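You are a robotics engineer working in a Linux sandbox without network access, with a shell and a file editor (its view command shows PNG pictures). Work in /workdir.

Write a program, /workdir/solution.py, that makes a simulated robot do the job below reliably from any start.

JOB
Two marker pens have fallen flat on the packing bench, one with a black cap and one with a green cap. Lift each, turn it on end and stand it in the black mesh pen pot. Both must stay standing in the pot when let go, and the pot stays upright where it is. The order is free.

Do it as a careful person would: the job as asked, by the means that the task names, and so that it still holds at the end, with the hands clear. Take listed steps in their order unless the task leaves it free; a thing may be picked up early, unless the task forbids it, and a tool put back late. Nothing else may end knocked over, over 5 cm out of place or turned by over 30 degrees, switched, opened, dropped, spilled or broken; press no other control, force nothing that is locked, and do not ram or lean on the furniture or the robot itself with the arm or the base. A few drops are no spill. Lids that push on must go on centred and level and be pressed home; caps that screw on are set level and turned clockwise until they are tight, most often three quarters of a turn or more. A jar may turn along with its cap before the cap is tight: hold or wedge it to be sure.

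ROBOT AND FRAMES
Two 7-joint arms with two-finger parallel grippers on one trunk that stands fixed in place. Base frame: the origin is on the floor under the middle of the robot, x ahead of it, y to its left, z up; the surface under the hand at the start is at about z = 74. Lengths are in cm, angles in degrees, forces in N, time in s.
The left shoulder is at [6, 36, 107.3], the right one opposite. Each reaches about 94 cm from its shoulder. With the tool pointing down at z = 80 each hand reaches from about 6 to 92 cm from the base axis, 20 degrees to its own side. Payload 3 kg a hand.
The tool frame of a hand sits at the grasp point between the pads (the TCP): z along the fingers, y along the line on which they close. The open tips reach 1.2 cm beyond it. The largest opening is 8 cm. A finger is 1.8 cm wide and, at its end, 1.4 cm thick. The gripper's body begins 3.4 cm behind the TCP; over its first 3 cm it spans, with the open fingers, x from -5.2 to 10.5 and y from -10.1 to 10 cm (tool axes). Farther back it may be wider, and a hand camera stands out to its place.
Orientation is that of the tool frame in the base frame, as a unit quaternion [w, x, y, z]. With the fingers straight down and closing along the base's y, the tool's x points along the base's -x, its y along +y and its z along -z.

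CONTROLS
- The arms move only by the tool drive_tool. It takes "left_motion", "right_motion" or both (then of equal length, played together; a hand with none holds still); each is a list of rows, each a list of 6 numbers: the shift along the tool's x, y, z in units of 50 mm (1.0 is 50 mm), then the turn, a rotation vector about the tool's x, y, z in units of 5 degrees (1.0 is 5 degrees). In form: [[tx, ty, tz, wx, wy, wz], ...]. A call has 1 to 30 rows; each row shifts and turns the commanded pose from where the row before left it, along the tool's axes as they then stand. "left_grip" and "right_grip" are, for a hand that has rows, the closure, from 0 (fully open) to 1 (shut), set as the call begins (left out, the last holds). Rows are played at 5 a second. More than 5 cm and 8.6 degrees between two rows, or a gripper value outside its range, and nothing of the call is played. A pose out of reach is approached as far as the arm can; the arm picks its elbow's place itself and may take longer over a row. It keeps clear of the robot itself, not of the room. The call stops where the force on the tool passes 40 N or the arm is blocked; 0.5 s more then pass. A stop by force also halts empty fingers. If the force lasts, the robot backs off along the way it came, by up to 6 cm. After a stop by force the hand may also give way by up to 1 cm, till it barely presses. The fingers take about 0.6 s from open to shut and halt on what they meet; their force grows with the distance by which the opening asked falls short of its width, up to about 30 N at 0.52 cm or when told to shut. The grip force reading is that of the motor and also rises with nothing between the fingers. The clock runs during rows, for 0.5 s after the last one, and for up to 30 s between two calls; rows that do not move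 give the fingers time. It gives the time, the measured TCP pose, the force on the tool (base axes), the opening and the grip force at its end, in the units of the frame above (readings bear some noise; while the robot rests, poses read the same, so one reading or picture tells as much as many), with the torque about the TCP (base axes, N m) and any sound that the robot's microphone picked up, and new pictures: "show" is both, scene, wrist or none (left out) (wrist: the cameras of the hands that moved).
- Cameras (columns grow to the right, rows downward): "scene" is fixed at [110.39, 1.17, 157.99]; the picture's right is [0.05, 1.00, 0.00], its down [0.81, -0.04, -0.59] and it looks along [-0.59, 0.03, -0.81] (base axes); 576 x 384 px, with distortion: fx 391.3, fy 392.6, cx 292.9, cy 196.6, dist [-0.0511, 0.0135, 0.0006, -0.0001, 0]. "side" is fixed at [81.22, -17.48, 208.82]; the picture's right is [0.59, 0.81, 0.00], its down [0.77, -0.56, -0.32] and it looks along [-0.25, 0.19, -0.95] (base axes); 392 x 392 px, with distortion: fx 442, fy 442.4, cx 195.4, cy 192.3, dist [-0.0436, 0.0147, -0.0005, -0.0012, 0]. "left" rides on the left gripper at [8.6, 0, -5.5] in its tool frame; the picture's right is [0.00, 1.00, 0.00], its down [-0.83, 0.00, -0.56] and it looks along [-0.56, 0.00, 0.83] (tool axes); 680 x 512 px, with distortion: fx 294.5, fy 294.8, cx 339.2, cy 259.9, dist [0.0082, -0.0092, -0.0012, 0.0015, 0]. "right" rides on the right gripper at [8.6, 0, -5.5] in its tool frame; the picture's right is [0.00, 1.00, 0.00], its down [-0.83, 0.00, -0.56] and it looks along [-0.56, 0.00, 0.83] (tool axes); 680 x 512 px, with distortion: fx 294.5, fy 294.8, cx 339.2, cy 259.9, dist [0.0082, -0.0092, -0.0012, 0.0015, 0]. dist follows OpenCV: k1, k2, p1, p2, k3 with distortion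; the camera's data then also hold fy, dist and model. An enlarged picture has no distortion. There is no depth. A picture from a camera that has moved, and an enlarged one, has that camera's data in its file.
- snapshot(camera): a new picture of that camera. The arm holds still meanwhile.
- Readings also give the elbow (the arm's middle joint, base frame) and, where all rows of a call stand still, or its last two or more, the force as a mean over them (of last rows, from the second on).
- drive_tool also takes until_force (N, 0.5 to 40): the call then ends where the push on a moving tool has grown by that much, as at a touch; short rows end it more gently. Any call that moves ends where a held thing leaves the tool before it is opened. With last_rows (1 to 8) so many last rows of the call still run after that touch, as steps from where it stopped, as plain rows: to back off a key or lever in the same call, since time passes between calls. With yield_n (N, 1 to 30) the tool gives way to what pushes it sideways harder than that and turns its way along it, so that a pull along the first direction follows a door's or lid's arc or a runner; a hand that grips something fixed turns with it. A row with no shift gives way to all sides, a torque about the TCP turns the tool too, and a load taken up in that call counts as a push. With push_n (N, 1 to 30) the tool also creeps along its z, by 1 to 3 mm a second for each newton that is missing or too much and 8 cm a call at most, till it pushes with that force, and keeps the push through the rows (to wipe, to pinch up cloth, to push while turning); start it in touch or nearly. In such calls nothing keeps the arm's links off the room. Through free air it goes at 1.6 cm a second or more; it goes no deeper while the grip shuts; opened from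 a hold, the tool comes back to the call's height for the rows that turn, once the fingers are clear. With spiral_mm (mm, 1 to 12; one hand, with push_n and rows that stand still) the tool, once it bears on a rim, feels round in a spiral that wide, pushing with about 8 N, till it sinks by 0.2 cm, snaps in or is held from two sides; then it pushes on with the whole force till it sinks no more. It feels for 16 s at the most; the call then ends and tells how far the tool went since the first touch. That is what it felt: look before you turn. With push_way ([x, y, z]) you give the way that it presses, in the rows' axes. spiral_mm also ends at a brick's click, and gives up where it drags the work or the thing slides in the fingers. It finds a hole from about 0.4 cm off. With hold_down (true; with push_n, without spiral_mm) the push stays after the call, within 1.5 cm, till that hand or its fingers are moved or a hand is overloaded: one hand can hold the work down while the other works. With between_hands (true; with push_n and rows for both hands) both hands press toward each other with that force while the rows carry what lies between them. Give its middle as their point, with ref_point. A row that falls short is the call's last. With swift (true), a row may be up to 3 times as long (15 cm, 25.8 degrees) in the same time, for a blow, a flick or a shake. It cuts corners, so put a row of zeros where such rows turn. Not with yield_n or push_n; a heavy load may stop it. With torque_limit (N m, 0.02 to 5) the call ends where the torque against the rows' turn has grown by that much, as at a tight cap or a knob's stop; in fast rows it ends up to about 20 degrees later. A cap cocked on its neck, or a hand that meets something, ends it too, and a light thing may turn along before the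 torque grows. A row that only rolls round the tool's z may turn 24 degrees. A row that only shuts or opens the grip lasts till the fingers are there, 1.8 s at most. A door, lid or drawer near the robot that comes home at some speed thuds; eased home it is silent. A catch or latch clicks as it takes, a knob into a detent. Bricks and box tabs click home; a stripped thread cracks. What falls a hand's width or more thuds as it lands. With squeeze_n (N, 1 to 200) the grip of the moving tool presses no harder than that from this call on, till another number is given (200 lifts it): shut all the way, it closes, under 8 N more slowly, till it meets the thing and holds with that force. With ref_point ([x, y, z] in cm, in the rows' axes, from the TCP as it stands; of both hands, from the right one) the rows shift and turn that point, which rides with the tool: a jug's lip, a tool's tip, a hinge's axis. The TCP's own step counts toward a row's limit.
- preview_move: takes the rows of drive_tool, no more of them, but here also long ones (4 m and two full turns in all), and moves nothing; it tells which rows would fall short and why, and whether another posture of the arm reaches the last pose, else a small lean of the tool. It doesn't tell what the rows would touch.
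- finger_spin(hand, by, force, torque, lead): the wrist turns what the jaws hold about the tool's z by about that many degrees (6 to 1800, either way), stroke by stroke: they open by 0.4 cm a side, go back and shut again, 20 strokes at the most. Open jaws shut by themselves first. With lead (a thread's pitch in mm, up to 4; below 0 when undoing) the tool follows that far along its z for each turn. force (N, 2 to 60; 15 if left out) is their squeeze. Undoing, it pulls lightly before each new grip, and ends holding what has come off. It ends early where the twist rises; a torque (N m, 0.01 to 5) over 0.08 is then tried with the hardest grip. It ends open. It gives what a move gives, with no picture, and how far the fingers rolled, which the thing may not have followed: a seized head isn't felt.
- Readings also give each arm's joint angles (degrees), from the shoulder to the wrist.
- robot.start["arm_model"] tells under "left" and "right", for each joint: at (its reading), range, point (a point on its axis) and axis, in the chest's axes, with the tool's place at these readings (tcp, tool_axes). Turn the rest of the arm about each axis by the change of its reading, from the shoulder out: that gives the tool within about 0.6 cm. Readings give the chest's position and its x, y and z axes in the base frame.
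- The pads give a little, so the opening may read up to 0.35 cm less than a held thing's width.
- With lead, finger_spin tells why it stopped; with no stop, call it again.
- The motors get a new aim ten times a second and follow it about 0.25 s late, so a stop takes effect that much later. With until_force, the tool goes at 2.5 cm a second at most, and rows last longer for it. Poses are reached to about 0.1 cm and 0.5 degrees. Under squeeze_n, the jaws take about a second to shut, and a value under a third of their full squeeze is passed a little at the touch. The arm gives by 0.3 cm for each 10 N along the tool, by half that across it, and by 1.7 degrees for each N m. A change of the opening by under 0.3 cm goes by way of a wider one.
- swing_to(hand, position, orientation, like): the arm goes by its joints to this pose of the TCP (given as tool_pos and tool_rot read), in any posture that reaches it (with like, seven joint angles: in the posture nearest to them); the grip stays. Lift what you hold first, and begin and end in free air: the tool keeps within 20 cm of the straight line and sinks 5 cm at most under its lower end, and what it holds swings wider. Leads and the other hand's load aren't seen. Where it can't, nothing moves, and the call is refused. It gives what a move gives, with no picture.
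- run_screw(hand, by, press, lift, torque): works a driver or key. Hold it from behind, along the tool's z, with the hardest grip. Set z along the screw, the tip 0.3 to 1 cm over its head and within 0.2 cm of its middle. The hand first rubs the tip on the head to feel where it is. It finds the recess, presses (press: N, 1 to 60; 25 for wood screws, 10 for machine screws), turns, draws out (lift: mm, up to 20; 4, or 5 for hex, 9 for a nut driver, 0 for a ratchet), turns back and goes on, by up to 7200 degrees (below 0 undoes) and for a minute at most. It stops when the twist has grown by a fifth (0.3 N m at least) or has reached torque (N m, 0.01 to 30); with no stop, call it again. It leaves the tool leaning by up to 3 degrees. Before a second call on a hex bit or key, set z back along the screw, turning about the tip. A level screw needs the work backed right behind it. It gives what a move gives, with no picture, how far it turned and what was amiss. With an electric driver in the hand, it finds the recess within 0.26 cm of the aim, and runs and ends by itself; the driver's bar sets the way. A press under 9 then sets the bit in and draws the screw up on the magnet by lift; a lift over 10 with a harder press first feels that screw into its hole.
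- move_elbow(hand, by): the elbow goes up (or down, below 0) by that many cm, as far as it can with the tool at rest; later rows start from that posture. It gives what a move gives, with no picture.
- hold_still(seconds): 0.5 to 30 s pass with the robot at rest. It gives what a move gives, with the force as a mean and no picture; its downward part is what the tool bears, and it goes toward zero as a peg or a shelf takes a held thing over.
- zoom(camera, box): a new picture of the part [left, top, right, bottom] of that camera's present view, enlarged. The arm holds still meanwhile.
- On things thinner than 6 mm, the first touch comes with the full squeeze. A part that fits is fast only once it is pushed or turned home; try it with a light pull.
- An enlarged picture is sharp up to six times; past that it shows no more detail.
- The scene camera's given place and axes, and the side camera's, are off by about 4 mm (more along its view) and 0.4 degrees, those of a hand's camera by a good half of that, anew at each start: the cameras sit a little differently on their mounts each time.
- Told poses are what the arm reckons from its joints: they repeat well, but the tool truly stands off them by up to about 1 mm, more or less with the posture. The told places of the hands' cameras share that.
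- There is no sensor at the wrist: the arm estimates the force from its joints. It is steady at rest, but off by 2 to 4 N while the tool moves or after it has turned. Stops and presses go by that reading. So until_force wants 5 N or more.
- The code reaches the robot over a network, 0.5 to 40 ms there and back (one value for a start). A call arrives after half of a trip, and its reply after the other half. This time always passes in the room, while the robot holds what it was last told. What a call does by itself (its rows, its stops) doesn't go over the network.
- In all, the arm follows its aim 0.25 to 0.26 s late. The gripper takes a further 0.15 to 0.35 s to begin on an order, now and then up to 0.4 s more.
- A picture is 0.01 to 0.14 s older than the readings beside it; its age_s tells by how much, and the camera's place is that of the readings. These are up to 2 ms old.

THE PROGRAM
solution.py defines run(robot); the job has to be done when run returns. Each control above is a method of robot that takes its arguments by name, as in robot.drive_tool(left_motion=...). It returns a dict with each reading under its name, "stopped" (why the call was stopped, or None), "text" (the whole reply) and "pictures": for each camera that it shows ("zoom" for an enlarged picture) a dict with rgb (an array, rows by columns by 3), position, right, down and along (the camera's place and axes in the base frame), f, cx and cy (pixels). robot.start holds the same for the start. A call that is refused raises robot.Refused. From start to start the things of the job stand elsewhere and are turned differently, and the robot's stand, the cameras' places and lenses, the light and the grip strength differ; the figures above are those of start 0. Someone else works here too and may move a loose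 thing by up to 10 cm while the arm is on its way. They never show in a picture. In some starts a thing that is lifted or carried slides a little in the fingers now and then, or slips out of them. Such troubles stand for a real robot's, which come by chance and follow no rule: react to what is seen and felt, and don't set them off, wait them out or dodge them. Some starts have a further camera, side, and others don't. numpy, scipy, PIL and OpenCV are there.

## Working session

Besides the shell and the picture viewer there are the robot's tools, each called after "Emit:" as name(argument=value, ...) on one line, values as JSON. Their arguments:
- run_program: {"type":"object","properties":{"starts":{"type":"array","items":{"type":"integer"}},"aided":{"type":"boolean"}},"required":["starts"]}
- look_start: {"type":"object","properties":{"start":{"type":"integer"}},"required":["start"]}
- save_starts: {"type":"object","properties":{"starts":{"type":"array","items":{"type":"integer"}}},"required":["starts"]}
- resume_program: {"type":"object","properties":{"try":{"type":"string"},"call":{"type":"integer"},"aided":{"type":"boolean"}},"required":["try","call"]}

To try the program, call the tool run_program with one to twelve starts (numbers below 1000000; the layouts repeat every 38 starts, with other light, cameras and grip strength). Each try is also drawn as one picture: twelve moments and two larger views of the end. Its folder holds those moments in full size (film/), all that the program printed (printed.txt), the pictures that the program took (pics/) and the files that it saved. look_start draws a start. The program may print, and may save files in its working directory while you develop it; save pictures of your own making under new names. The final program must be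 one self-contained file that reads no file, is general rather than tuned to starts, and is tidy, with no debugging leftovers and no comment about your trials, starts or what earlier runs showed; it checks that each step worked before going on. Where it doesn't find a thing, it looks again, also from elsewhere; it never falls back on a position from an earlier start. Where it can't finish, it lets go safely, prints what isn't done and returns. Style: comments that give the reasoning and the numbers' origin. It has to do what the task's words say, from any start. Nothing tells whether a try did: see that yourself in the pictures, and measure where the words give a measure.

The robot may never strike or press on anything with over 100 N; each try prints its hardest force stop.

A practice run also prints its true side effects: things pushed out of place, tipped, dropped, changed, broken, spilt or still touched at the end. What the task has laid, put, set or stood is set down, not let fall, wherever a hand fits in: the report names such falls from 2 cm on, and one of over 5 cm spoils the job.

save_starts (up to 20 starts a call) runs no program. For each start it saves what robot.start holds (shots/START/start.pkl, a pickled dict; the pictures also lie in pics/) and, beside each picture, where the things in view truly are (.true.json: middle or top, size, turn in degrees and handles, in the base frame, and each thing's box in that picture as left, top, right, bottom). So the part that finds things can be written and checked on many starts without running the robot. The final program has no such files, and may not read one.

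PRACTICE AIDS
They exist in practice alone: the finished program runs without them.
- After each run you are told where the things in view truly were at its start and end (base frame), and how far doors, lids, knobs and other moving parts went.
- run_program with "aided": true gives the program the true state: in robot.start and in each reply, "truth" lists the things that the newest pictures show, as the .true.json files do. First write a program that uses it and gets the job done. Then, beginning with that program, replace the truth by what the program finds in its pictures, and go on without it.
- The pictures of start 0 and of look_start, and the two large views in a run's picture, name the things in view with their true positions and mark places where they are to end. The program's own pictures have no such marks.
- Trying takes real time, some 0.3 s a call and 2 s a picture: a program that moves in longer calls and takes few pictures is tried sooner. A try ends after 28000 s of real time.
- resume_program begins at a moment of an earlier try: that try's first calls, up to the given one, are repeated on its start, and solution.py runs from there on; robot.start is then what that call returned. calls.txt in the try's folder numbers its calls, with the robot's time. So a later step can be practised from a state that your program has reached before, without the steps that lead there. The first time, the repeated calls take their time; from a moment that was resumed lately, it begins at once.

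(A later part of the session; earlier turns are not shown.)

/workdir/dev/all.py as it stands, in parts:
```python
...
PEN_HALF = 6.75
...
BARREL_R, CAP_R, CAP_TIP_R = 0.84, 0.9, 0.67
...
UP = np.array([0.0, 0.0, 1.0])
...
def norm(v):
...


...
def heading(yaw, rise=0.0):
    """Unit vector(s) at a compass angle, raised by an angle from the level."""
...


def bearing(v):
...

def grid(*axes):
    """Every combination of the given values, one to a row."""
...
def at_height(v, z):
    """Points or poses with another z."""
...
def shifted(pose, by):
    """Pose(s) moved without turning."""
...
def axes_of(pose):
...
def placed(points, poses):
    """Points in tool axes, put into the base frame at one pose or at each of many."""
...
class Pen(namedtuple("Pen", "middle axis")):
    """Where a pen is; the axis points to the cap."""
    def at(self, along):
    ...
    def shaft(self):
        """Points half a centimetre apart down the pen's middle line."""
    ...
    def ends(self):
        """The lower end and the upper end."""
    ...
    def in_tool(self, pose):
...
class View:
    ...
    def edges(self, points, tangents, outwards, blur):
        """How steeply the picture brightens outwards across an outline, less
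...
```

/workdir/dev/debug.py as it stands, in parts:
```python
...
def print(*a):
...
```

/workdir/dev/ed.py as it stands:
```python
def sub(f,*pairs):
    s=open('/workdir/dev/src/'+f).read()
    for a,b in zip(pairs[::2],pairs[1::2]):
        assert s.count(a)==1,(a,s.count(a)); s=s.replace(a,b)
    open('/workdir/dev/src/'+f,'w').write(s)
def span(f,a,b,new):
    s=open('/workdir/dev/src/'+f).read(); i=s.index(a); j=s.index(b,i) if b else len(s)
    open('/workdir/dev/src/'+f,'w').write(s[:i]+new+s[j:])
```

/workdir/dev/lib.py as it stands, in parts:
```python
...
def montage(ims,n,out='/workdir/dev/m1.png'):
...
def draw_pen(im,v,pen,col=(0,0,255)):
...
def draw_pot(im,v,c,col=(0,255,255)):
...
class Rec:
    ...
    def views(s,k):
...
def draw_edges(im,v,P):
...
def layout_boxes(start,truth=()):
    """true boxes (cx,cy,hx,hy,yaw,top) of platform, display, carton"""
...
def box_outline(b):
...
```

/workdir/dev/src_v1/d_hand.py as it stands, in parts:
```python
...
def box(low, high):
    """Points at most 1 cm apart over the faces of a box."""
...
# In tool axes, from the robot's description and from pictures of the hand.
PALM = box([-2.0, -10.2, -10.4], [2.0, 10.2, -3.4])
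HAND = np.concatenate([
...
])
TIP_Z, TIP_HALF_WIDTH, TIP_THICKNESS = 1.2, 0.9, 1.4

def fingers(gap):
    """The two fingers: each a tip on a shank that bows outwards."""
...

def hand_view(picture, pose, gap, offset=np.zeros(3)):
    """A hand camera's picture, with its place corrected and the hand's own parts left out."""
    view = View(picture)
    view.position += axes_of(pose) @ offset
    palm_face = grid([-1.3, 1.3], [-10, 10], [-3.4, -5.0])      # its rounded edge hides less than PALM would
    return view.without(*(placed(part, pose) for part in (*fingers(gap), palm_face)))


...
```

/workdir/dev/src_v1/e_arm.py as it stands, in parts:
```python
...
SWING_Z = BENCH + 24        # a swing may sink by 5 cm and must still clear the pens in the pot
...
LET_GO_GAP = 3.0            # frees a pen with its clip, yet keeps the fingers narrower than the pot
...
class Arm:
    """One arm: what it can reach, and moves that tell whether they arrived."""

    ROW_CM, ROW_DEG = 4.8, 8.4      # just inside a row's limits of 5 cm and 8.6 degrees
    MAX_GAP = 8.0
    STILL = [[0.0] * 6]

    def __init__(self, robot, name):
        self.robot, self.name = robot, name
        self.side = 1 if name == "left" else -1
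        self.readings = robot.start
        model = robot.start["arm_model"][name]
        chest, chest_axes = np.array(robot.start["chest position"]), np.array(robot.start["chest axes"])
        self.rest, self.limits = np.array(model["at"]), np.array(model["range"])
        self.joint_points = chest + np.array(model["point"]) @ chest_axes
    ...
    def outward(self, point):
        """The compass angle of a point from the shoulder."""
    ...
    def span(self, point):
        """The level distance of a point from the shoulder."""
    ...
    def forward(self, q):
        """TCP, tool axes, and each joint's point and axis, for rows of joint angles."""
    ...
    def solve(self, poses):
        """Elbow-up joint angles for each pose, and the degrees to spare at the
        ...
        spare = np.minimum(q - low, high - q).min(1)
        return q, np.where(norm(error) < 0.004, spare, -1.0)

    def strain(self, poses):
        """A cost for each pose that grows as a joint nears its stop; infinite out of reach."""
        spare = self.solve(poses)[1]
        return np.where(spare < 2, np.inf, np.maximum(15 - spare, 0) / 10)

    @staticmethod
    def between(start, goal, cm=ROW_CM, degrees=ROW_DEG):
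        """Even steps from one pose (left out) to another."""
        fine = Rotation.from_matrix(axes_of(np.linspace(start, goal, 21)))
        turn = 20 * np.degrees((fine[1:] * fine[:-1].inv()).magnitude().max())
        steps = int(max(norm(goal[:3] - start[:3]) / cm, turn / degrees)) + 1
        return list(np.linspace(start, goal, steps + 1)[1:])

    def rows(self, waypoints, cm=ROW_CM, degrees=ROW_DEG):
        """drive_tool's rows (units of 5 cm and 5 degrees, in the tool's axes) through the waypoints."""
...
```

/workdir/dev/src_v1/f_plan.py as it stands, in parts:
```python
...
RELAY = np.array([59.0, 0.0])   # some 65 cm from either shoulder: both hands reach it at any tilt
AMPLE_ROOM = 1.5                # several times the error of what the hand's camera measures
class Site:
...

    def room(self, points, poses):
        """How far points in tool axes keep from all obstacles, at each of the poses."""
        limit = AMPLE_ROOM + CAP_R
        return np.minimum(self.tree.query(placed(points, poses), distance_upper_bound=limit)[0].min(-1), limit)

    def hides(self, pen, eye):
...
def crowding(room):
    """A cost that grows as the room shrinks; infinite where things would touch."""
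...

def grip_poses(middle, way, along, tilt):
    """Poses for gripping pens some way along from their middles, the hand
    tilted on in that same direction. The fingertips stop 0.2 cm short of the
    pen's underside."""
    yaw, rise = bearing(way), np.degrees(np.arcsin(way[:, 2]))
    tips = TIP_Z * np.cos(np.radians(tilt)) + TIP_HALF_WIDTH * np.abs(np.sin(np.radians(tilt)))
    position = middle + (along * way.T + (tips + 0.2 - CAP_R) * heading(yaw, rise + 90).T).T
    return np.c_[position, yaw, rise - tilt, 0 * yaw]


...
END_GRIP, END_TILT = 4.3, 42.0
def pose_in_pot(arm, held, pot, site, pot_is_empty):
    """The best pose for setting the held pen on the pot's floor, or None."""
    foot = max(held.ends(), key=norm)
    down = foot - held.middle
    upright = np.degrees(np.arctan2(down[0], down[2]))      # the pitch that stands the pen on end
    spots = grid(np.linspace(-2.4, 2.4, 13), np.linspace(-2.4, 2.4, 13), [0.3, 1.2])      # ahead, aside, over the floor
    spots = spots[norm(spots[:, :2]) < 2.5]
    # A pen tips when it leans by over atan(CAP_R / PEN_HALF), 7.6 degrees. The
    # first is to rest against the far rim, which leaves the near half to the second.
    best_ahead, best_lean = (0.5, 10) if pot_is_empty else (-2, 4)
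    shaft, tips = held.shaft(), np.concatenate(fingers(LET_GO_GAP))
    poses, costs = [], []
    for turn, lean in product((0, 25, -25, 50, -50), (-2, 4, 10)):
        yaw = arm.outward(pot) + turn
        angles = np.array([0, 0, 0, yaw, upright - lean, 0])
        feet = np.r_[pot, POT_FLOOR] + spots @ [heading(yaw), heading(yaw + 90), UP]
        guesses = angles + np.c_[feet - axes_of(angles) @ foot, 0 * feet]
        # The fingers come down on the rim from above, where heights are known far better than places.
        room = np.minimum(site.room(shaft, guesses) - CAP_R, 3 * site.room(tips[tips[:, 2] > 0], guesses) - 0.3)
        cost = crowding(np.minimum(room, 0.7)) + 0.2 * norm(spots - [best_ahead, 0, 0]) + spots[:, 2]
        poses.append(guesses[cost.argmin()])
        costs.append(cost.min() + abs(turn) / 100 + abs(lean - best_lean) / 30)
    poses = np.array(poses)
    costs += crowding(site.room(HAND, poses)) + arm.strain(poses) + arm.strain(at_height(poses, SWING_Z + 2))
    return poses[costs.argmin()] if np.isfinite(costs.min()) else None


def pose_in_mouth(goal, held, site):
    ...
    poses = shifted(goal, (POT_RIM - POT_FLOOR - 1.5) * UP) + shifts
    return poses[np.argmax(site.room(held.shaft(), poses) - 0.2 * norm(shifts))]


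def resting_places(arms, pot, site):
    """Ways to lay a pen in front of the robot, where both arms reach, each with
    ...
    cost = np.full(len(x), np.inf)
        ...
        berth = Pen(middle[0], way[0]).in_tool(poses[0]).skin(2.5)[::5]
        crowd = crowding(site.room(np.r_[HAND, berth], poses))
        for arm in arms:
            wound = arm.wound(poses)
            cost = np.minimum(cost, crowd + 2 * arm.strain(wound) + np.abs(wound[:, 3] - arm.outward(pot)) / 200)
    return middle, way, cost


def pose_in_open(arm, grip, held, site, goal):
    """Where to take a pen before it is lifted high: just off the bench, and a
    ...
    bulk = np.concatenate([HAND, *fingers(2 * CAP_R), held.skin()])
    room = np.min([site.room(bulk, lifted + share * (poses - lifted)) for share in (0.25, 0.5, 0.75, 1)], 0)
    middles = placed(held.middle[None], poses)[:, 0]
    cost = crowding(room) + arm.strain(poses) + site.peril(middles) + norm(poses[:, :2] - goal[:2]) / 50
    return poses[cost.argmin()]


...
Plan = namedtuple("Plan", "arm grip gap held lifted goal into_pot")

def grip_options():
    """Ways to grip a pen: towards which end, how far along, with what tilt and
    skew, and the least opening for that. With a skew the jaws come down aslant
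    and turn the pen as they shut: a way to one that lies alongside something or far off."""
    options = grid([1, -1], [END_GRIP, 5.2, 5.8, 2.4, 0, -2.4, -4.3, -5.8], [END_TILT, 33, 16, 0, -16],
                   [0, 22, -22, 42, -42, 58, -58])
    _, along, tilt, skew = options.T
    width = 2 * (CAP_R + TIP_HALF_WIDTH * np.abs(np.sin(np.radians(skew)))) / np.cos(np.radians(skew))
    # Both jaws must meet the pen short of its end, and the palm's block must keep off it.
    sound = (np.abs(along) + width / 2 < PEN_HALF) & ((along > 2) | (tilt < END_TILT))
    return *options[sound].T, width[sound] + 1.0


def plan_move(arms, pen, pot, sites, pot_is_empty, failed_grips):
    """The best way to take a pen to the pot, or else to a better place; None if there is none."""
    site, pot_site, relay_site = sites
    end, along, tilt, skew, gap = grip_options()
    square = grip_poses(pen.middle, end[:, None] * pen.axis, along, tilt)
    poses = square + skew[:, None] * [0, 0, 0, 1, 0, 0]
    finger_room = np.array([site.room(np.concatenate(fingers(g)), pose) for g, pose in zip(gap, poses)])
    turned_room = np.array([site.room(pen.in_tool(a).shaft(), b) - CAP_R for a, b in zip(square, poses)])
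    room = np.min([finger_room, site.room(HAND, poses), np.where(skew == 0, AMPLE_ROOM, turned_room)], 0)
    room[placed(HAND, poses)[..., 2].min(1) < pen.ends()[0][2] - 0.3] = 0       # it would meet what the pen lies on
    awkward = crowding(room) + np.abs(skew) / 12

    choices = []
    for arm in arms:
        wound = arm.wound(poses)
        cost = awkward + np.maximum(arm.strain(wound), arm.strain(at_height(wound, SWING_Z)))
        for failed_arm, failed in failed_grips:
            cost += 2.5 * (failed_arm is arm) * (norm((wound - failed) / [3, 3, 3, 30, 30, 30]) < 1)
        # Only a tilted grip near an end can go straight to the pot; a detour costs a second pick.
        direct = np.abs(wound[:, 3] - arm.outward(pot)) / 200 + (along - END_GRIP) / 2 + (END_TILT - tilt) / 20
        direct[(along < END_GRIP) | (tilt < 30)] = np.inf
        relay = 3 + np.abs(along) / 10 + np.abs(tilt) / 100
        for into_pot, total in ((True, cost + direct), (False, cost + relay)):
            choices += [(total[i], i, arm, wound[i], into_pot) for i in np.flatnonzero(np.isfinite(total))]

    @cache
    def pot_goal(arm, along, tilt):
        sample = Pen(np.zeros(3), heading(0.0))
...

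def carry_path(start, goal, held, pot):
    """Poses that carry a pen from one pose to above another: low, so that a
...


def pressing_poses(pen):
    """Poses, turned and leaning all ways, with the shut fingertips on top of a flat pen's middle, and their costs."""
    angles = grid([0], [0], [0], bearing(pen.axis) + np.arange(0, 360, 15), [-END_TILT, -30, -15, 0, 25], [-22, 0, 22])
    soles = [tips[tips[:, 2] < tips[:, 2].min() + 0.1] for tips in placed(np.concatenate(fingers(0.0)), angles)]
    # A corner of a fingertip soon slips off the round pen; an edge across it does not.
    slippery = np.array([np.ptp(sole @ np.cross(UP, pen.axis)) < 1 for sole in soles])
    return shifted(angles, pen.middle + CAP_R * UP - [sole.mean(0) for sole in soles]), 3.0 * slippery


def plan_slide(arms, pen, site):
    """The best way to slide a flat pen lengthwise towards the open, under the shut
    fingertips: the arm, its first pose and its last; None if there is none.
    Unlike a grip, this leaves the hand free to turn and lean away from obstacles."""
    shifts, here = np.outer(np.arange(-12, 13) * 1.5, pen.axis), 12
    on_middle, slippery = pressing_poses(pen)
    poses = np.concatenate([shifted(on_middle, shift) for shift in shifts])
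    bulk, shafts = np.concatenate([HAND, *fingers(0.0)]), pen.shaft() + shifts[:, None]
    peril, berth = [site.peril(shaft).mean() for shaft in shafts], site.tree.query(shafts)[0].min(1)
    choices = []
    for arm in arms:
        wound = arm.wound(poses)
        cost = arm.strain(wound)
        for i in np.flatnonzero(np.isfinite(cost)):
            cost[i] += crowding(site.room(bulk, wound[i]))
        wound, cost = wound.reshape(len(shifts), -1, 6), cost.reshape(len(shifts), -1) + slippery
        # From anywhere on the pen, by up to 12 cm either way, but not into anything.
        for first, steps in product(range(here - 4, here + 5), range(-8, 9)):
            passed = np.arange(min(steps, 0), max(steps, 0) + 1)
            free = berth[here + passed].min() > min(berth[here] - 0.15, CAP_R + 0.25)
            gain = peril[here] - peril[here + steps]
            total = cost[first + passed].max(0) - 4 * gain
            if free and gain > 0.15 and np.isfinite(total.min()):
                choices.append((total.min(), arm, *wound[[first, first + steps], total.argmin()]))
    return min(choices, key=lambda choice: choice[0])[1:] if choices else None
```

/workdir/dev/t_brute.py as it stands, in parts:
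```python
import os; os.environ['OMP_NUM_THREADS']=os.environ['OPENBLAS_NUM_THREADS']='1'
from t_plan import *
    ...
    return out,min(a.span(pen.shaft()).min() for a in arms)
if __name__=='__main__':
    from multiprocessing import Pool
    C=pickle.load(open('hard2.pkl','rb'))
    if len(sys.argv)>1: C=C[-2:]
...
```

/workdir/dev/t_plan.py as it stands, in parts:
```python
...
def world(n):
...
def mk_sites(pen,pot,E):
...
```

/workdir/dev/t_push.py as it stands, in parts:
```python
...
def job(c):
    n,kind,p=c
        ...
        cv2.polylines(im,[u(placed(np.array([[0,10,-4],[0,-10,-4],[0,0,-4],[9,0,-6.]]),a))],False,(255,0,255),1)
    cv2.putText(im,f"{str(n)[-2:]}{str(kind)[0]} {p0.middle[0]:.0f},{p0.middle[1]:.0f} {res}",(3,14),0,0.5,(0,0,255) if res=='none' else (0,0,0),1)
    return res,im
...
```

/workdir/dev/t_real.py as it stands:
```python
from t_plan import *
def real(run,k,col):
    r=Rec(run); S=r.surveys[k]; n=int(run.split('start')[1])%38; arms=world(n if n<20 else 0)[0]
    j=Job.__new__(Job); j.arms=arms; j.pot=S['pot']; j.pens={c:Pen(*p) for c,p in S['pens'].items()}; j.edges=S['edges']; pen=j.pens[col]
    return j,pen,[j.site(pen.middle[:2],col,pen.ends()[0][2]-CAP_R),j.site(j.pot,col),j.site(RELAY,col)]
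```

```bash
cd /workdir/dev; cat > /tmp/e1.py <<'EOF'
import sys; sys.path.insert(0,'/workdir/dev')
from ed import *
span('d_hand.py','PALM = box(','TIP_Z, TIP_HALF','''PALM = box([-2.0, -10.2, -12.4], [2.0, 10.2, -3.4])
PALM[:, 0] *= np.interp(PALM[:, 2], [-10.4, -3.4], [1.35, 1])               # it thickens towards the wrist
HAND = np.concatenate([
    PALM,
    box([-5.3, -1.6, -8.3], [-3.0, 1.6, -4.5]),                             # block on the palm's back
    *(4.5 * heading(np.arange(0, 360, 12)) - z * UP for z in range(11, 18)),    # wrist
    box([-1.3] * 3, [1.3] * 3) @ Rotation.from_euler("y", 34, degrees=True).as_matrix() + [9.3, 0, -6.6],   # camera
    np.linspace([2.5, 0, -9.0], [8.0, 0, -6.7], 7),                         # its stalk
])
''')
span('e_arm.py','    def strain(self','    @staticmethod\n    def between','''    def wrist_joint(self, q):
        """Points down the middle of the wrist joint's drum, which juts out towards the other arm."""
        _, _, points, axes = self.forward(q)
        return points[:, [5]] - self.side * np.linspace(-1.5, 8.5, 5)[:, None] * axes[:, [5]]

''')
sub('e_arm.py','''    MAX_GAP = 8.0
''','''    MAX_GAP = 8.0
    WRIST_JOINT_R = 5.3             # measured in the fixed cameras' pictures
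''')
sub('f_plan.py','''    def room(self, points, poses):
        """How far points in tool axes keep from all obstacles, at each of the poses."""
        limit = AMPLE_ROOM + CAP_R
        return np.minimum(self.tree.query(placed(points, poses), distance_upper_bound=limit)[0].min(-1), limit)
''','''    def room(self, points, radius=0.0):
        """The least room round each set of points, or of balls about them."""
        nearest = self.tree.query(points, distance_upper_bound=AMPLE_ROOM + radius)[0]
        return np.minimum(nearest.min(-1) - radius, AMPLE_ROOM)
''',
'''def grip_poses(''','''def effort(arm, poses, site=None, bulk=HAND):
    """A cost for each pose that grows as a joint nears its stop, infinite out of reach; at
    a site, plus the crowding of the wrist joint and of a bulk given in tool axes."""
    q, spare = arm.solve(poses)
    reached = spare >= 2
    cost = np.where(reached, np.maximum(15 - spare, 0) / 10, np.inf)
    if site and reached.any():
        cost[reached] += crowding(np.minimum(site.room(placed(bulk, poses[reached])),
                                             site.room(arm.wrist_joint(q[reached]), Arm.WRIST_JOINT_R)))
    return cost


def grip_poses(''',
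'''        room = np.minimum(site.room(shaft, guesses) - CAP_R, 3 * site.room(tips[tips[:, 2] > 0], guesses) - 0.3)
''','''        room = np.minimum(site.room(placed(held.shaft(), guesses), CAP_R), 3 * site.room(placed(tips, guesses)) - 0.3)
''',
'''    shaft, tips = held.shaft(), np.concatenate(fingers(LET_GO_GAP))
''','''    tips = np.concatenate([finger[finger[:, 2] > 0] for finger in fingers(LET_GO_GAP)])
''',
'''    costs += crowding(site.room(HAND, poses)) + arm.strain(poses) + arm.strain(at_height(poses, SWING_Z + 2))
''','''    costs += effort(arm, poses, site) + effort(arm, at_height(poses, SWING_Z + 2))
''',
'site.room(held.shaft(), poses) - 0.2','site.room(placed(held.shaft(), poses), CAP_R) - 0.2',
'crowding(site.room(np.r_[HAND, berth], poses))','crowding(site.room(placed(berth, poses)))',
'''            cost = np.minimum(cost, crowd + 2 * arm.strain(wound) + np.abs(wound[:, 3] - arm.outward(pot)) / 200)
''','''            cost = np.minimum(cost, crowd + 2 * effort(arm, wound, site) + np.abs(wound[:, 3] - arm.outward(pot)) / 200)
''',
'''    room = np.min([site.room(bulk, lifted + share * (poses - lifted)) for share in (0.25, 0.5, 0.75, 1)], 0)
    middles = placed(held.middle[None], poses)[:, 0]
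    cost = crowding(room) + arm.strain(poses) + site.peril(middles) + norm(poses[:, :2] - goal[:2]) / 50
''','''    cost = np.max([effort(arm, lifted + share * (poses - lifted), site, bulk) for share in (0.25, 0.5, 0.75, 1)], 0)
    cost += site.peril(placed(held.middle[None], poses)[:, 0]) + norm(poses[:, :2] - goal[:2]) / 50
''')
span('f_plan.py','def grip_options','def carry_path','''def grip_options():
    """Ways to grip a pen: towards which end, how far along, with what tilt and skew,
    how far aside, and the least opening for that. Jaws that come down askew or aside
    turn or shift the pen as they shut: a way to one that lies by something or far off."""
    options = grid([1, -1], [5.8, 5.2, END_GRIP, 2.8, 1.4, 0, -2.4, -4.3, -5.8], [END_TILT, 33, 25, 16, 0, -16],
                   [0, 10, -10, 22, -22, 42, -42, 58, -58], [0, 1, -1])
    end, along, tilt, skew, side = options.T
    width = 2 * (CAP_R + TIP_HALF_WIDTH * np.abs(np.sin(np.radians(skew)))) / np.cos(np.radians(skew))
    aside = side * ((Arm.MAX_GAP - width) / 2 - 0.7)        # the nearer jaw still clears the pen by 0.7 cm
    # Both jaws must meet the pen short of its end, and the palm's block must keep off it.
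    sound = (np.abs(along) + width / 2 < PEN_HALF) & ((along > 2) | (tilt < END_TILT))
    return np.array([end, along, tilt, skew, aside, width + 2 * np.abs(aside) + 1.0])[:, sound]


def plan_move(arms, pen, pot, sites, pot_is_empty, failed_grips):
    """The best way to take a pen to the pot, or else to a better place; None if there is none."""
    site, pot_site, relay_site = sites
    end, along, tilt, skew, aside, gap = grip_options()
    square = grip_poses(pen.middle, end[:, None] * pen.axis, along, tilt)
    across = heading(square[:, 3] + skew + 90)
    poses = shifted(square, aside[:, None] * across) + skew[:, None] * [0, 0, 0, 1, 0, 0]
    finger_room = np.minimum(*(site.room(placed(finger, shifted(poses, side * gap[:, None] / 2 * across)))
                               for side, finger in zip((1, -1), fingers(0.0))))
    pen_room = site.room(placed((pen.shaft() - square[:, None, :3]) @ axes_of(square), poses), CAP_R)
    awkward = np.abs(skew) / 12 + (aside != 0)
    awkward += crowding(np.where(awkward > 0, np.minimum(finger_room, pen_room), finger_room))
    awkward[placed(HAND, poses)[..., 2].min(1) < pen.ends()[0][2] - 0.3] = np.inf   # it would meet what the pen lies on

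    @cache
    def pot_goal(arm, along, tilt):
        sample = Pen(np.zeros(3), heading(0.0))
        held = sample.in_tool(grip_poses(sample.middle, sample.axis[None], along, tilt)[0])
        return pose_in_pot(arm, held, pot, pot_site, pot_is_empty)

    @cache
    def rests():
        return resting_places([arm for arm in arms if pot_goal(arm, END_GRIP, END_TILT) is not None], pot, relay_site)

    def rest_goal(arm, along, tilt, grip):
        middle, way, cost = rests()
        goals = arm.wound(grip_poses(middle, way, along, tilt))
        cost = cost + effort(arm, goals, relay_site)
        cost += np.abs(goals[:, 3] - grip[3]) / 200 + norm(goals[:, :3] - grip[:3]) / 120
        return goals[cost.argmin()] if np.isfinite(cost.min()) else None

    choices = []
    for arm in arms:
        wound = arm.wound(poses)
        cost = awkward + np.maximum(effort(arm, wound, site), effort(arm, at_height(wound, SWING_Z)))
        for failed_arm, failed in failed_grips:
            cost += 2.5 * (failed_arm is arm) * (norm((wound - failed) / [3, 3, 3, 30, 30, 30]) < 1)
        # Only a tilted grip near an end can go straight to the pot; a detour costs a second pick.
        direct = np.abs(wound[:, 3] - arm.outward(pot)) / 200 + (along - END_GRIP) / 2 + (END_TILT - tilt) / 20
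        direct[(along < END_GRIP) | (tilt < 30)] = np.inf
        relay = 3 + np.abs(along) / 10 + np.abs(tilt) / 100
        for into_pot, total in ((True, cost + direct), (False, cost + relay)):
            choices += [(total[i], i, arm, wound[i], into_pot) for i in np.argsort(total)[:20] if np.isfinite(total[i])]

    for _, i, arm, grip, into_pot in sorted(choices, key=lambda choice: choice[0]):
        goal = pot_goal(arm, along[i], tilt[i]) if into_pot else rest_goal(arm, along[i], tilt[i], grip)
        if goal is None:
            continue
        held = pen.in_tool(square[i])
        lifted = pose_in_open(arm, grip, held, site, goal)
        if np.isfinite(effort(arm, np.array(carry_path(lifted, goal, held, pot)))).all():
            # The jaws take half of the room that is left beside them.
            return Plan(arm, grip, min(gap[i] + finger_room[i], Arm.MAX_GAP), held, lifted, goal, into_pot)
    return None


''')
span('f_plan.py','def pressing_poses',None,'''def pressing_poses(pen):
    """Poses of the open hand, turned and leaning all ways, with one fingertip on top of a flat pen."""
    angles = grid([0], [0], [0], bearing(pen.axis) + np.arange(0, 360, 15), [-END_TILT, -30, -20, -10, 0, 25],
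                  [-35, -18, 0, 18, 35])
    poses = []
    for pose, bulk in zip(angles, placed(OPEN_HAND, angles)):
        for finger in fingers(Arm.MAX_GAP):
            tip = placed(finger, pose)
            sole = tip[tip[:, 2] < tip[:, 2].min() + 0.1]
            # A corner soon slips off the round pen, an edge across it does not; and the rest must clear the bench.
            if np.ptp(sole @ np.cross(UP, pen.axis)) > 0.9 and bulk[:, 2].min() > sole[0, 2] - 1:
                poses.append(shifted(pose, CAP_R * UP - sole.mean(0)))
    return np.concatenate([shifted(np.array(poses), place) for place in pen.at(np.linspace(-6, 6, 11))])


def plan_stroke(arms, pen, site):
    """The best way to slide or roll a flat pen towards the open under one fingertip:
    the arm, its first pose, its last, and the pen's shift; None if there is none.
    Unlike a grip, this leaves the hand free to turn and lean away from obstacles."""
    across = np.cross(UP, pen.axis)
    # Each stroke as (direction, the fingertip's places on the way, the share of its travel that
    # the pen makes). A pen rolls half as fast as the fingertip, from one edge of it to the other.
    strokes = [(side * pen.axis, np.linspace(0, 12, 9), 1.0) for side in (1, -1)]
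    strokes += [(side * across, np.array([-0.5, 1.5]) * TIP_THICKNESS, 0.5) for side in (1, -1)]
    peril, room = site.peril(pen.shaft()).mean(), site.room(pen.shaft(), CAP_R)
    choices = []
    for arm in arms:
        poses = arm.wound(pressing_poses(pen))
        poses = poses[np.isfinite(effort(arm, poses, site, OPEN_HAND))]
        for way, places, share in strokes if len(poses) else []:
            first, cost = shifted(poses, places[0] * way), 0
            for place in places:
                last, shift = shifted(poses, place * way), share * (place - places[0]) * way
                cost = np.maximum(cost, effort(arm, last, site, OPEN_HAND))
                if np.isinf(cost.min()) or site.room(pen.shaft() + shift, CAP_R) < min(room - 0.15, 0.25):
                    break
                gain = peril - site.peril(pen.shaft() + shift).mean()
                if gain > 0.03:
                    choices.append((cost.min() - 4 * gain, arm, first[cost.argmin()], last[cost.argmin()], shift))
    return min(choices, key=lambda choice: choice[0])[1:] if choices else None


''')
sub('d_hand.py','''def hand_view(''','''OPEN_HAND = np.concatenate([HAND, *fingers(8.0)])


def hand_view(''')
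EOF
python /tmp/e1.py; tail -c 200 src_v1/f_plan.py | cat -A | tail -4; head -3 src/g_job.py; grep -n "strain\|\.room(" src/*.py | cut -c1-150
cat > t_stroke.py <<'EOF'
import os; os.environ['OMP_NUM_THREADS']=os.environ['OPENBLAS_NUM_THREADS']='1'
from t_real import *
def job(c,verbose=False):
    n,kind,p,*_=c
    if isinstance(n,str):
        jb,p,sites=real(n,p,'green'); arms,pot=jb.arms,jb.pot; S=lambda p:[jb.site(q,'green') for q in (p.middle[:2],pot,RELAY)]; B=layout_boxes(int(n.split('start')[1]))
    else:
        arms,pens,pot,B,E=world(n); p=Pen(*p); S=lambda p:mk_sites(p,pot,E)
    im=np.full((170,170,3),255,np.uint8); im[0]=im[:,0]=150; p0=p
    u=lambda P:np.ascontiguousarray((85-(P[...,1::-1]-p0.middle[1::-1])*4).astype('i'))
    for b in B.values(): cv2.fillPoly(im,[u(box_outline(b))],(150,150,150))
    cv2.circle(im,tuple(u(pot).tolist()),16,(0,0,0),2); cv2.polylines(im,[u(p.shaft())],False,(0,150,0),6)
    for a in arms: cv2.circle(im,tuple(u(a.shoulder).tolist()),int(88.7*4),(0,150,255),1)
    res='none'
    if min(a.span(p.shaft()).min() for a in arms)>89.5: return 'far',im
    for k in range(9):
        t=time.time(); pl=plan_move(arms,p,pot,S(p),True,[])
        if verbose: print('plan',time.time()-t,pl and pl[1:3])
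        if pl: res=f'ok{k}'; break
        t=time.time(); push=plan_stroke(arms,p,S(p)[0])
        if verbose: print('stroke',time.time()-t,push and push[1:])
        if push is None: res=f'none{k}'; break
        arm,a,b,d=push; p=Pen(p.middle+d,p.axis)
        cv2.polylines(im,[u(p.shaft())],False,(0,255,0),1); cv2.arrowedLine(im,tuple(u(a).tolist()),tuple(u(b).tolist()),(255,0,0),1)
        cv2.polylines(im,[u(placed(np.array([[0,10,-4],[0,-10,-4],[0,0,-4],[9,0,-6.]]),a))],False,(255,0,255),1)
    cv2.putText(im,f"{str(n)[-2:]}{str(kind)[0]} {p0.middle[0]:.0f},{p0.middle[1]:.0f} {res}",(3,14),0,0.5,(0,0,255) if 'none' in res else (0,0,0),1)
    return res,im
if __name__=='__main__':
    from multiprocessing import Pool
    from collections import Counter
    C=pickle.load(open('hard2.pkl','rb'))+[('025_start30','real',2)]
    if len(sys.argv)>1:
        for c in C[-3:]: print(job(c,True)[0])
    else:
        O=Pool(2).map(job,C,1); print(sorted(Counter((c[1],o[0]) for c,o in zip(C,O)).items())); montage([o[1] for o in O if o[0] not in('ok0','far')][-56:],8)
        pickle.dump([o[0] for o in O],open('stroke.pkl','wb'))
EOF
time python t_stroke.py 1
```

```text
                choices.append((total.min(), arm, *wound[[first, first + steps], total.argmin()]))$
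    return min(choices, key=lambda choice: choice[0])[1:] if choices else None$
$
$
# ------------------------------------------------------------------- the job

FEEL_CM = 0.35          # rows this short stop within 0.4 cm of a touch
src/f_plan.py:47:        cost[reached] += crowding(np.minimum(site.room(placed(bulk, poses[reached])),
src/f_plan.py:48:                                             site.room(arm.wrist_joint(q[reached]), Arm.WRIST_JOINT_R)))
src/f_plan.py:86:        room = np.minimum(site.room(placed(held.shaft(), guesses), CAP_R), 3 * site.room(placed(tips, guesses)) - 0.3)
src/f_plan.py:99:    return poses[np.argmax(site.room(placed(held.shaft(), poses), CAP_R) - 0.2 * norm(shifts))]
src/f_plan.py:112:        crowd = crowding(site.room(placed(berth, poses)))
src/f_plan.py:157:    finger_room = np.minimum(*(site.room(placed(finger, shifted(poses, side * gap[:, None] / 2 * across)))
src/f_plan.py:159:    pen_room = site.room(placed((pen.shaft() - square[:, None, :3]) @ axes_of(square), poses), CAP_R)
src/f_plan.py:244:    peril, room = site.peril(pen.shaft()).mean(), site.room(pen.shaft(), CAP_R)
src/f_plan.py:254:                if np.isinf(cost.min()) or site.room(pen.shaft() + shift, CAP_R) < min(room - 0.15, 0.25):
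plan 1.2674803733825684 None
stroke 1.2828896045684814 (array([ 87.8 ,  -7.35,  77.29, 183.  , -30.  ,   0.  ]), array([ 87.21, -10.09,  77.29, 183.  , -30.  ,   0.  ]), array([-0.29, -1.37,  0.  ]))
plan 1.324328899383545 None
stroke 1.318248987197876 (array([87.63, -8.71, 77.27,  3.  , 25.  ,  0.  ]), array([ 87.05, -11.45,  77.27,   3.  ,  25.  ,   0.  ]), array([-0.29, -1.37,  0.  ]))
plan 2.9700233936309814 (array([ 87.74,  -8.56,  75.67, 178.  , -25.  ,   0.  ]), 8.0)
ok2
plan 0.8214068412780762 None
stroke 0.9915752410888672 (array([ 92.24, -24.28,  77.29, 172.  , -30.  ,   0.  ]), array([ 91.04, -25.18,  77.29, 172.  , -30.  ,   0.  ]), array([-1.2, -0.9, -0. ]))
plan 0.822986364364624 None
stroke 1.0930094718933105 (array([ 94.33, -30.89,  79.88,  82.  ,   0.  , -35.  ]), array([ 92.65, -28.66,  79.88,  82.  ,   0.  , -35.  ]), array([-0.84,  1.12,  0.  ]))
plan 0.8491024971008301 None
stroke 1.3094403743743896 (array([ 93.49, -29.77,  79.88,  82.  ,   0.  , -35.  ]), array([ 91.8 , -27.54,  79.88,  82.  ,   0.  , -35.  ]), array([-0.84,  1.12,  0.  ]))
plan 0.8745582103729248 None
stroke 1.7602534294128418 (array([ 92.65, -28.66,  79.88,  82.  ,   0.  , -35.  ]), array([ 90.96, -26.42,  79.88,  82.  ,   0.  , -35.  ]), array([-0.84,  1.12,  0.  ]))
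plan 2.470583438873291 (array([ 91.46, -20.86,  75.7 , 207.  , -33.  ,  -0.  ]), 8.0)
ok4
plan 1.2198476791381836 None
stroke 1.2411384582519531 None
none0
real	0m22.345s
user	0m21.763s
sys	0m0.547s
```

```bash
cd /workdir/dev; grep 'survey ->' ../runs/025_start30/log.txt | cut -c1-220; cat > /tmp/v.py <<'EOF'
import sys; sys.path.insert(0,'/workdir/dev')
from t_real import *
r=Rec('025_start30'); ims=[]
for k in (0,2):
    S=r.surveys[k]; V=r.views(k)
    for v in V[-4:]:
        im=bgr(v); draw_edges(im,v,S['edges']); draw_pot(im,v,S['pot'])
        for p in S['pens'].values(): draw_pen(im,v,Pen(*p))
        ims.append(im[60:400,140:540])
montage(ims,4)
EOF
python /tmp/v.py
```

```text
  18.3   survey -> None [5.8s] #0 pot [75.54 -2.09] greenPen([88.32 -3.5  74.9 ] yaw-13 rise0) standing [] || mar[85.0, 23.1, 74.9]y38t0 mar[88.4, -3.6, 74.9]y-12t0 pen[75.7, -2.1, 78.9]y83t0
  35.5   survey -> None [1.4s] #1 pot [75.54 -2.09] greenPen([88.32 -3.5  74.9 ] yaw-13 rise0) blackPen([85.04 23.25 74.9 ] yaw38 rise0) standing [] || mar[85.0, 23.1, 74.9]y38t0 mar[88.4, -3.6, 74.9]y-12t0 pen[75.7, -2.
  48.1   survey -> None [2.2s] #2 pot [75.54 -2.09] greenPen([88.27 -3.46 74.9 ] yaw-13 rise0) blackPen([85.04 23.25 74.9 ] yaw38 rise0) standing [] || mar[85.0, 23.1, 74.9]y38t0 mar[88.4, -3.6, 74.9]y-12t0 pen[75.7, -2.
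 104.5   survey -> None [5.1s] #3 pot [75.52 -2.12] greenPen([88.29 -3.5  74.9 ] yaw-13 rise0) blackPen([77.49 -3.1  81.14] yaw151 rise-76) standing ['black'] || mar[77.6, -3.0, 81.1]y151t77 mar[88.4, -3.6, 74.9]y-12t0 p
 116.2   survey -> None [1.4s] #4 pot [75.52 -2.12] blackPen([77.49 -3.1  81.14] yaw151 rise-76) greenPen([88.28 -3.47 74.9 ] yaw-13 rise0) standing ['black'] || mar[77.6, -3.0, 81.1]y151t77 mar[88.4, -3.6, 74.9]y-12t0 p
 130.5   survey -> None [1.4s] #5 pot [75.52 -2.12] blackPen([77.49 -3.1  81.14] yaw151 rise-76) greenPen([88.33 -3.48 74.9 ] yaw-13 rise0) standing ['black'] || mar[77.6, -3.0, 81.1]y151t77 mar[88.4, -3.6, 74.9]y-12t0 p
 145.0   survey -> None [1.4s] #6 pot [75.52 -2.12] blackPen([77.49 -3.1  81.14] yaw151 rise-76) greenPen([88.28 -3.51 74.9 ] yaw-13 rise0) standing ['black'] || mar[77.6, -3.0, 81.1]y151t77 mar[88.4, -3.6, 74.9]y-12t0 p
 159.4   survey -> None [1.5s] #7 pot [75.52 -2.12] blackPen([77.49 -3.1  81.14] yaw151 rise-76) greenPen([88.25 -3.46 74.9 ] yaw-13 rise0) standing ['black'] || mar[77.6, -3.0, 81.1]y151t77 mar[88.4, -3.6, 74.9]y-12t0 p
```

View /workdir/dev/m1.png

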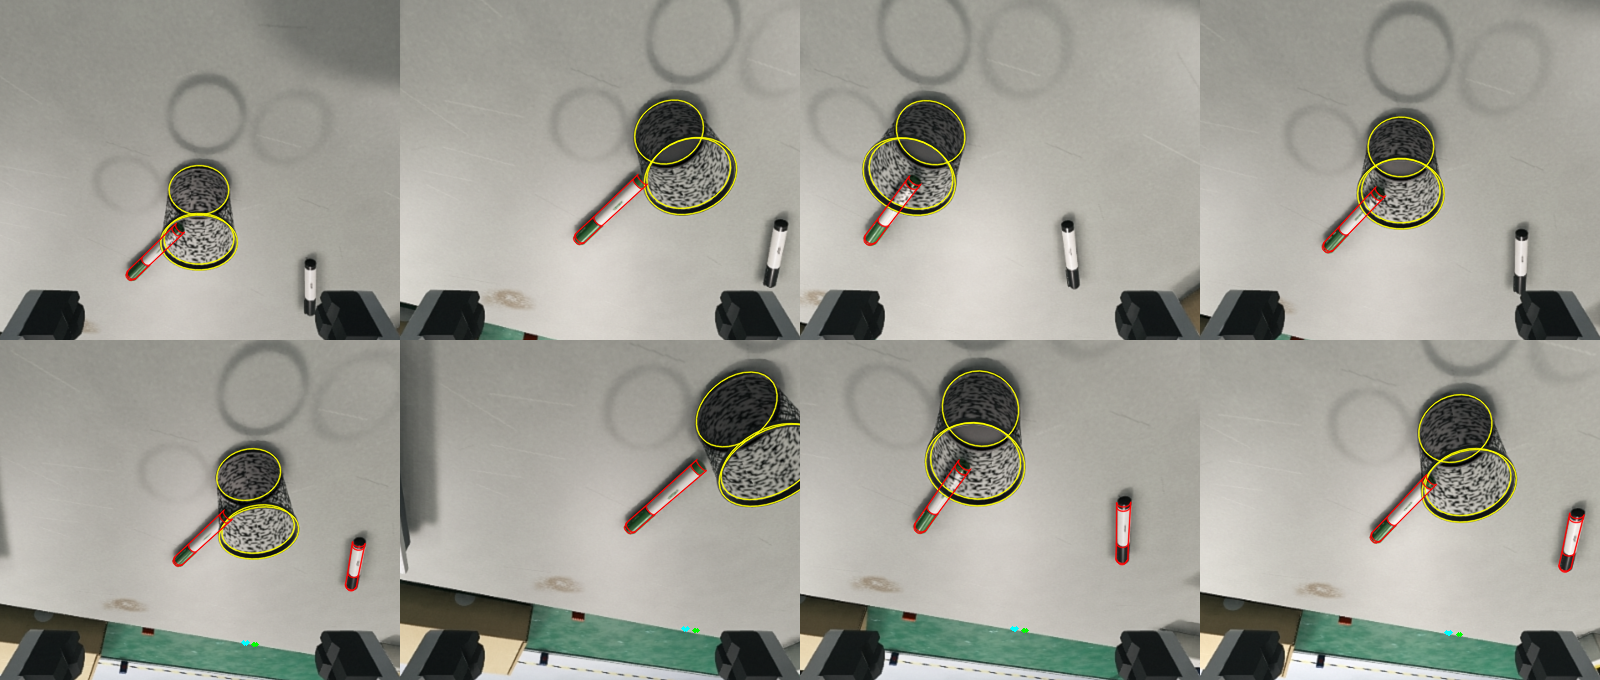

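```bash
cd /workdir/dev; cat > /tmp/v.py <<'EOF'
import sys; sys.path.insert(0,'/workdir/dev')
from t_real import *
j,pen,sites=real('025_start30',2,'green'); site=sites[0]; print(j.edges[norm(j.edges[:,:2]-pen.middle[:2])<20][::4])
across=np.cross(UP,pen.axis)
for arm in (j.arms[1],world(30)[0][1]):
    P=arm.wound(pressing_poses(pen)); e=effort(arm,P,site,OPEN_HAND); P=P[np.isfinite(e)]; print(len(e))
    for s in (0,-.7,2.1):
        Q=shifted(P,-s*across); q,sp=arm.solve(Q); print(s); print(np.c_[Q,sp,site.room(placed(OPEN_HAND,Q)),site.room(arm.wrist_joint(q),5.3)])
print(site.peril(pen.shaft()).mean()-site.peril(pen.shaft()-1.4*across).mean())
EOF
python /tmp/v.py
```

```text
[]
2816
0
[[ 85.35  -7.32  77.24 181.79 -20.     0.    18.31   0.4    1.5 ]
 [ 86.54  -7.01  77.24 196.79 -20.     0.     7.85   0.36   1.5 ]
 [ 86.39  -7.6   77.27   1.79  25.     0.    19.91   0.56   1.5 ]
 [ 86.52  -7.6   77.24 181.79 -20.     0.     6.99   1.21   1.5 ]
 [ 87.56  -7.87  77.27   1.79  25.     0.    10.04   0.87   1.5 ]
 [ 87.43  -7.88  77.29 181.79 -30.     0.    19.8    0.83   1.5 ]
 [ 88.64  -7.63  77.29 196.79 -30.     0.    11.22   0.34   1.5 ]
 [ 87.37  -8.08  77.29 166.79 -30.     0.    13.47   0.43   1.5 ]
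 [ 88.6   -8.15  77.29 181.79 -30.     0.     9.88   1.5    1.5 ]]
-0.7
[[ 85.51  -6.64  77.24 181.79 -20.     0.    14.67   0.21   1.5 ]
 [ 86.7   -6.33  77.24 196.79 -20.     0.    -1.     0.55   1.5 ]
 [ 86.55  -6.92  77.27   1.79  25.     0.    16.61   0.07   1.5 ]
 [ 86.68  -6.91  77.24 181.79 -20.     0.    -1.     0.8    1.5 ]
 [ 87.72  -7.19  77.27   1.79  25.     0.     2.83   0.24   1.5 ]
 [ 87.59  -7.2   77.29 181.79 -30.     0.    16.53   0.99   1.5 ]
 [ 88.8   -6.95  77.29 196.79 -30.     0.     5.35   0.48   1.5 ]
 [ 87.53  -7.4   77.29 166.79 -30.     0.     8.44   0.23   1.5 ]
 [ 88.76  -7.47  77.29 181.79 -30.     0.     2.67   1.5    1.36]]
2.1
[[ 84.87  -9.37  77.24 181.79 -20.     0.    26.57   0.35   1.5 ]
 [ 86.06  -9.06  77.24 196.79 -20.     0.    19.86   0.08   1.5 ]
 [ 85.91  -9.64  77.27   1.79  25.     0.    27.66   0.36   1.5 ]
 [ 86.04  -9.64  77.24 181.79 -20.     0.    19.59   1.15   1.5 ]
 [ 87.08  -9.92  77.27   1.79  25.     0.    21.01   1.32   1.5 ]
 [ 86.95  -9.92  77.29 181.79 -30.     0.    26.8    0.42   1.5 ]
 [ 88.16  -9.68  77.29 196.79 -30.     0.    21.39   0.14   1.5 ]
 [ 86.9  -10.12  77.29 166.79 -30.     0.    23.24   1.47   1.5 ]
 [ 88.12 -10.2   77.29 181.79 -30.     0.    20.8    1.39   1.5 ]]
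2816
0
[[ 85.35  -7.32  77.24 181.79 -20.     0.    18.67   0.4    1.5 ]
 [ 86.54  -7.01  77.24 196.79 -20.     0.     8.41   0.36   1.5 ]
 [ 86.39  -7.6   77.27   1.79  25.     0.    20.24   0.56   1.5 ]
 [ 86.52  -7.6   77.24 181.79 -20.     0.     7.72   1.21   1.5 ]
 [ 87.56  -7.87  77.27   1.79  25.     0.    10.6    0.87   1.5 ]
 [ 87.43  -7.88  77.29 181.79 -30.     0.    20.16   0.83   1.5 ]
 [ 88.64  -7.63  77.29 196.79 -30.     0.    11.71   0.34   1.5 ]
 [ 87.37  -8.08  77.29 166.79 -30.     0.    14.02   0.43   1.5 ]
 [ 88.6   -8.15  77.29 181.79 -30.     0.    10.5    1.5    1.5 ]]
-0.7
[[ 85.51  -6.64  77.24 181.79 -20.     0.    15.1    0.21   1.5 ]
 [ 86.7   -6.33  77.24 196.79 -20.     0.    -1.     0.55   1.5 ]
 [ 86.55  -6.92  77.27   1.79  25.     0.    16.98   0.07   1.5 ]
 [ 86.68  -6.91  77.24 181.79 -20.     0.    -1.     0.8    1.5 ]
 [ 87.72  -7.19  77.27   1.79  25.     0.     3.96   0.24   1.5 ]
 [ 87.59  -7.2   77.29 181.79 -30.     0.    16.95   0.99   1.5 ]
 [ 88.8   -6.95  77.29 196.79 -30.     0.     6.15   0.48   1.5 ]
 [ 87.53  -7.4   77.29 166.79 -30.     0.     9.21   0.23   1.5 ]
 [ 88.76  -7.47  77.29 181.79 -30.     0.     3.93   1.5    1.39]]
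2.1
[[ 84.87  -9.37  77.24 181.79 -20.     0.    26.82   0.35   1.5 ]
 [ 86.06  -9.06  77.24 196.79 -20.     0.    20.13   0.08   1.5 ]
 [ 85.91  -9.64  77.27   1.79  25.     0.    27.9    0.36   1.5 ]
 [ 86.04  -9.64  77.24 181.79 -20.     0.    19.93   1.15   1.5 ]
 [ 87.08  -9.92  77.27   1.79  25.     0.    21.32   1.32   1.5 ]
 [ 86.95  -9.92  77.29 181.79 -30.     0.    26.96   0.42   1.5 ]
 [ 88.16  -9.68  77.29 196.79 -30.     0.    21.67   0.14   1.5 ]
 [ 86.9  -10.12  77.29 166.79 -30.     0.    23.59   1.47   1.5 ]
 [ 88.12 -10.2   77.29 181.79 -30.     0.    21.14   1.39   1.5 ]]
0.02903523904545402
```

```bash
cd /workdir/dev; cat > /tmp/e2.py <<'EOF'
import sys; sys.path.insert(0,'/workdir/dev')
from ed import *
sub('f_plan.py','''    across = np.cross(UP, pen.axis)
    # Each stroke''','''    def plight(shaft):
        return site.peril(shaft).mean() + min(arm.span(shaft).mean() for arm in arms) / 8

    across, shaft = np.cross(UP, pen.axis), pen.shaft()
    # Each stroke''',
'''    peril, room = site.peril(pen.shaft()).mean(), site.room(pen.shaft(), CAP_R)
''','''    least_room = min(site.room(shaft, CAP_R) - 0.15, 0.25)       # it may glide along what it already touches
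''',
'site.room(pen.shaft() + shift, CAP_R) < min(room - 0.15, 0.25):','site.room(shaft + shift, CAP_R) < least_room:',
'''gain = peril - site.peril(pen.shaft() + shift).mean()
                if gain > 0.03:''','''gain = plight(shaft) - plight(shaft + shift)
                if gain > 0.04:''')
EOF
python /tmp/e2.py; time python t_stroke.py
```

```text
[(('drop', 'far'), 6), (('drop', 'none0'), 9), (('drop', 'none1'), 2), (('drop', 'none3'), 2), (('drop', 'none5'), 2), (('drop', 'ok0'), 12), (('drop', 'ok1'), 16), (('drop', 'ok2'), 4), (('drop', 'ok4'), 1), (('moved', 'far'), 11), (('moved', 'none0'), 2), (('moved', 'ok0'), 16), (('moved', 'ok1'), 18), (('moved', 'ok2'), 3), (('moved', 'ok3'), 1), (('moved', 'ok4'), 1), (('moved', 'ok6'), 1), (('real', 'ok2'), 1), (('seen', 'ok4'), 1), (('start', 'ok2'), 1)]
real	4m47.618s
user	9m22.961s
sys	0m3.665s
```

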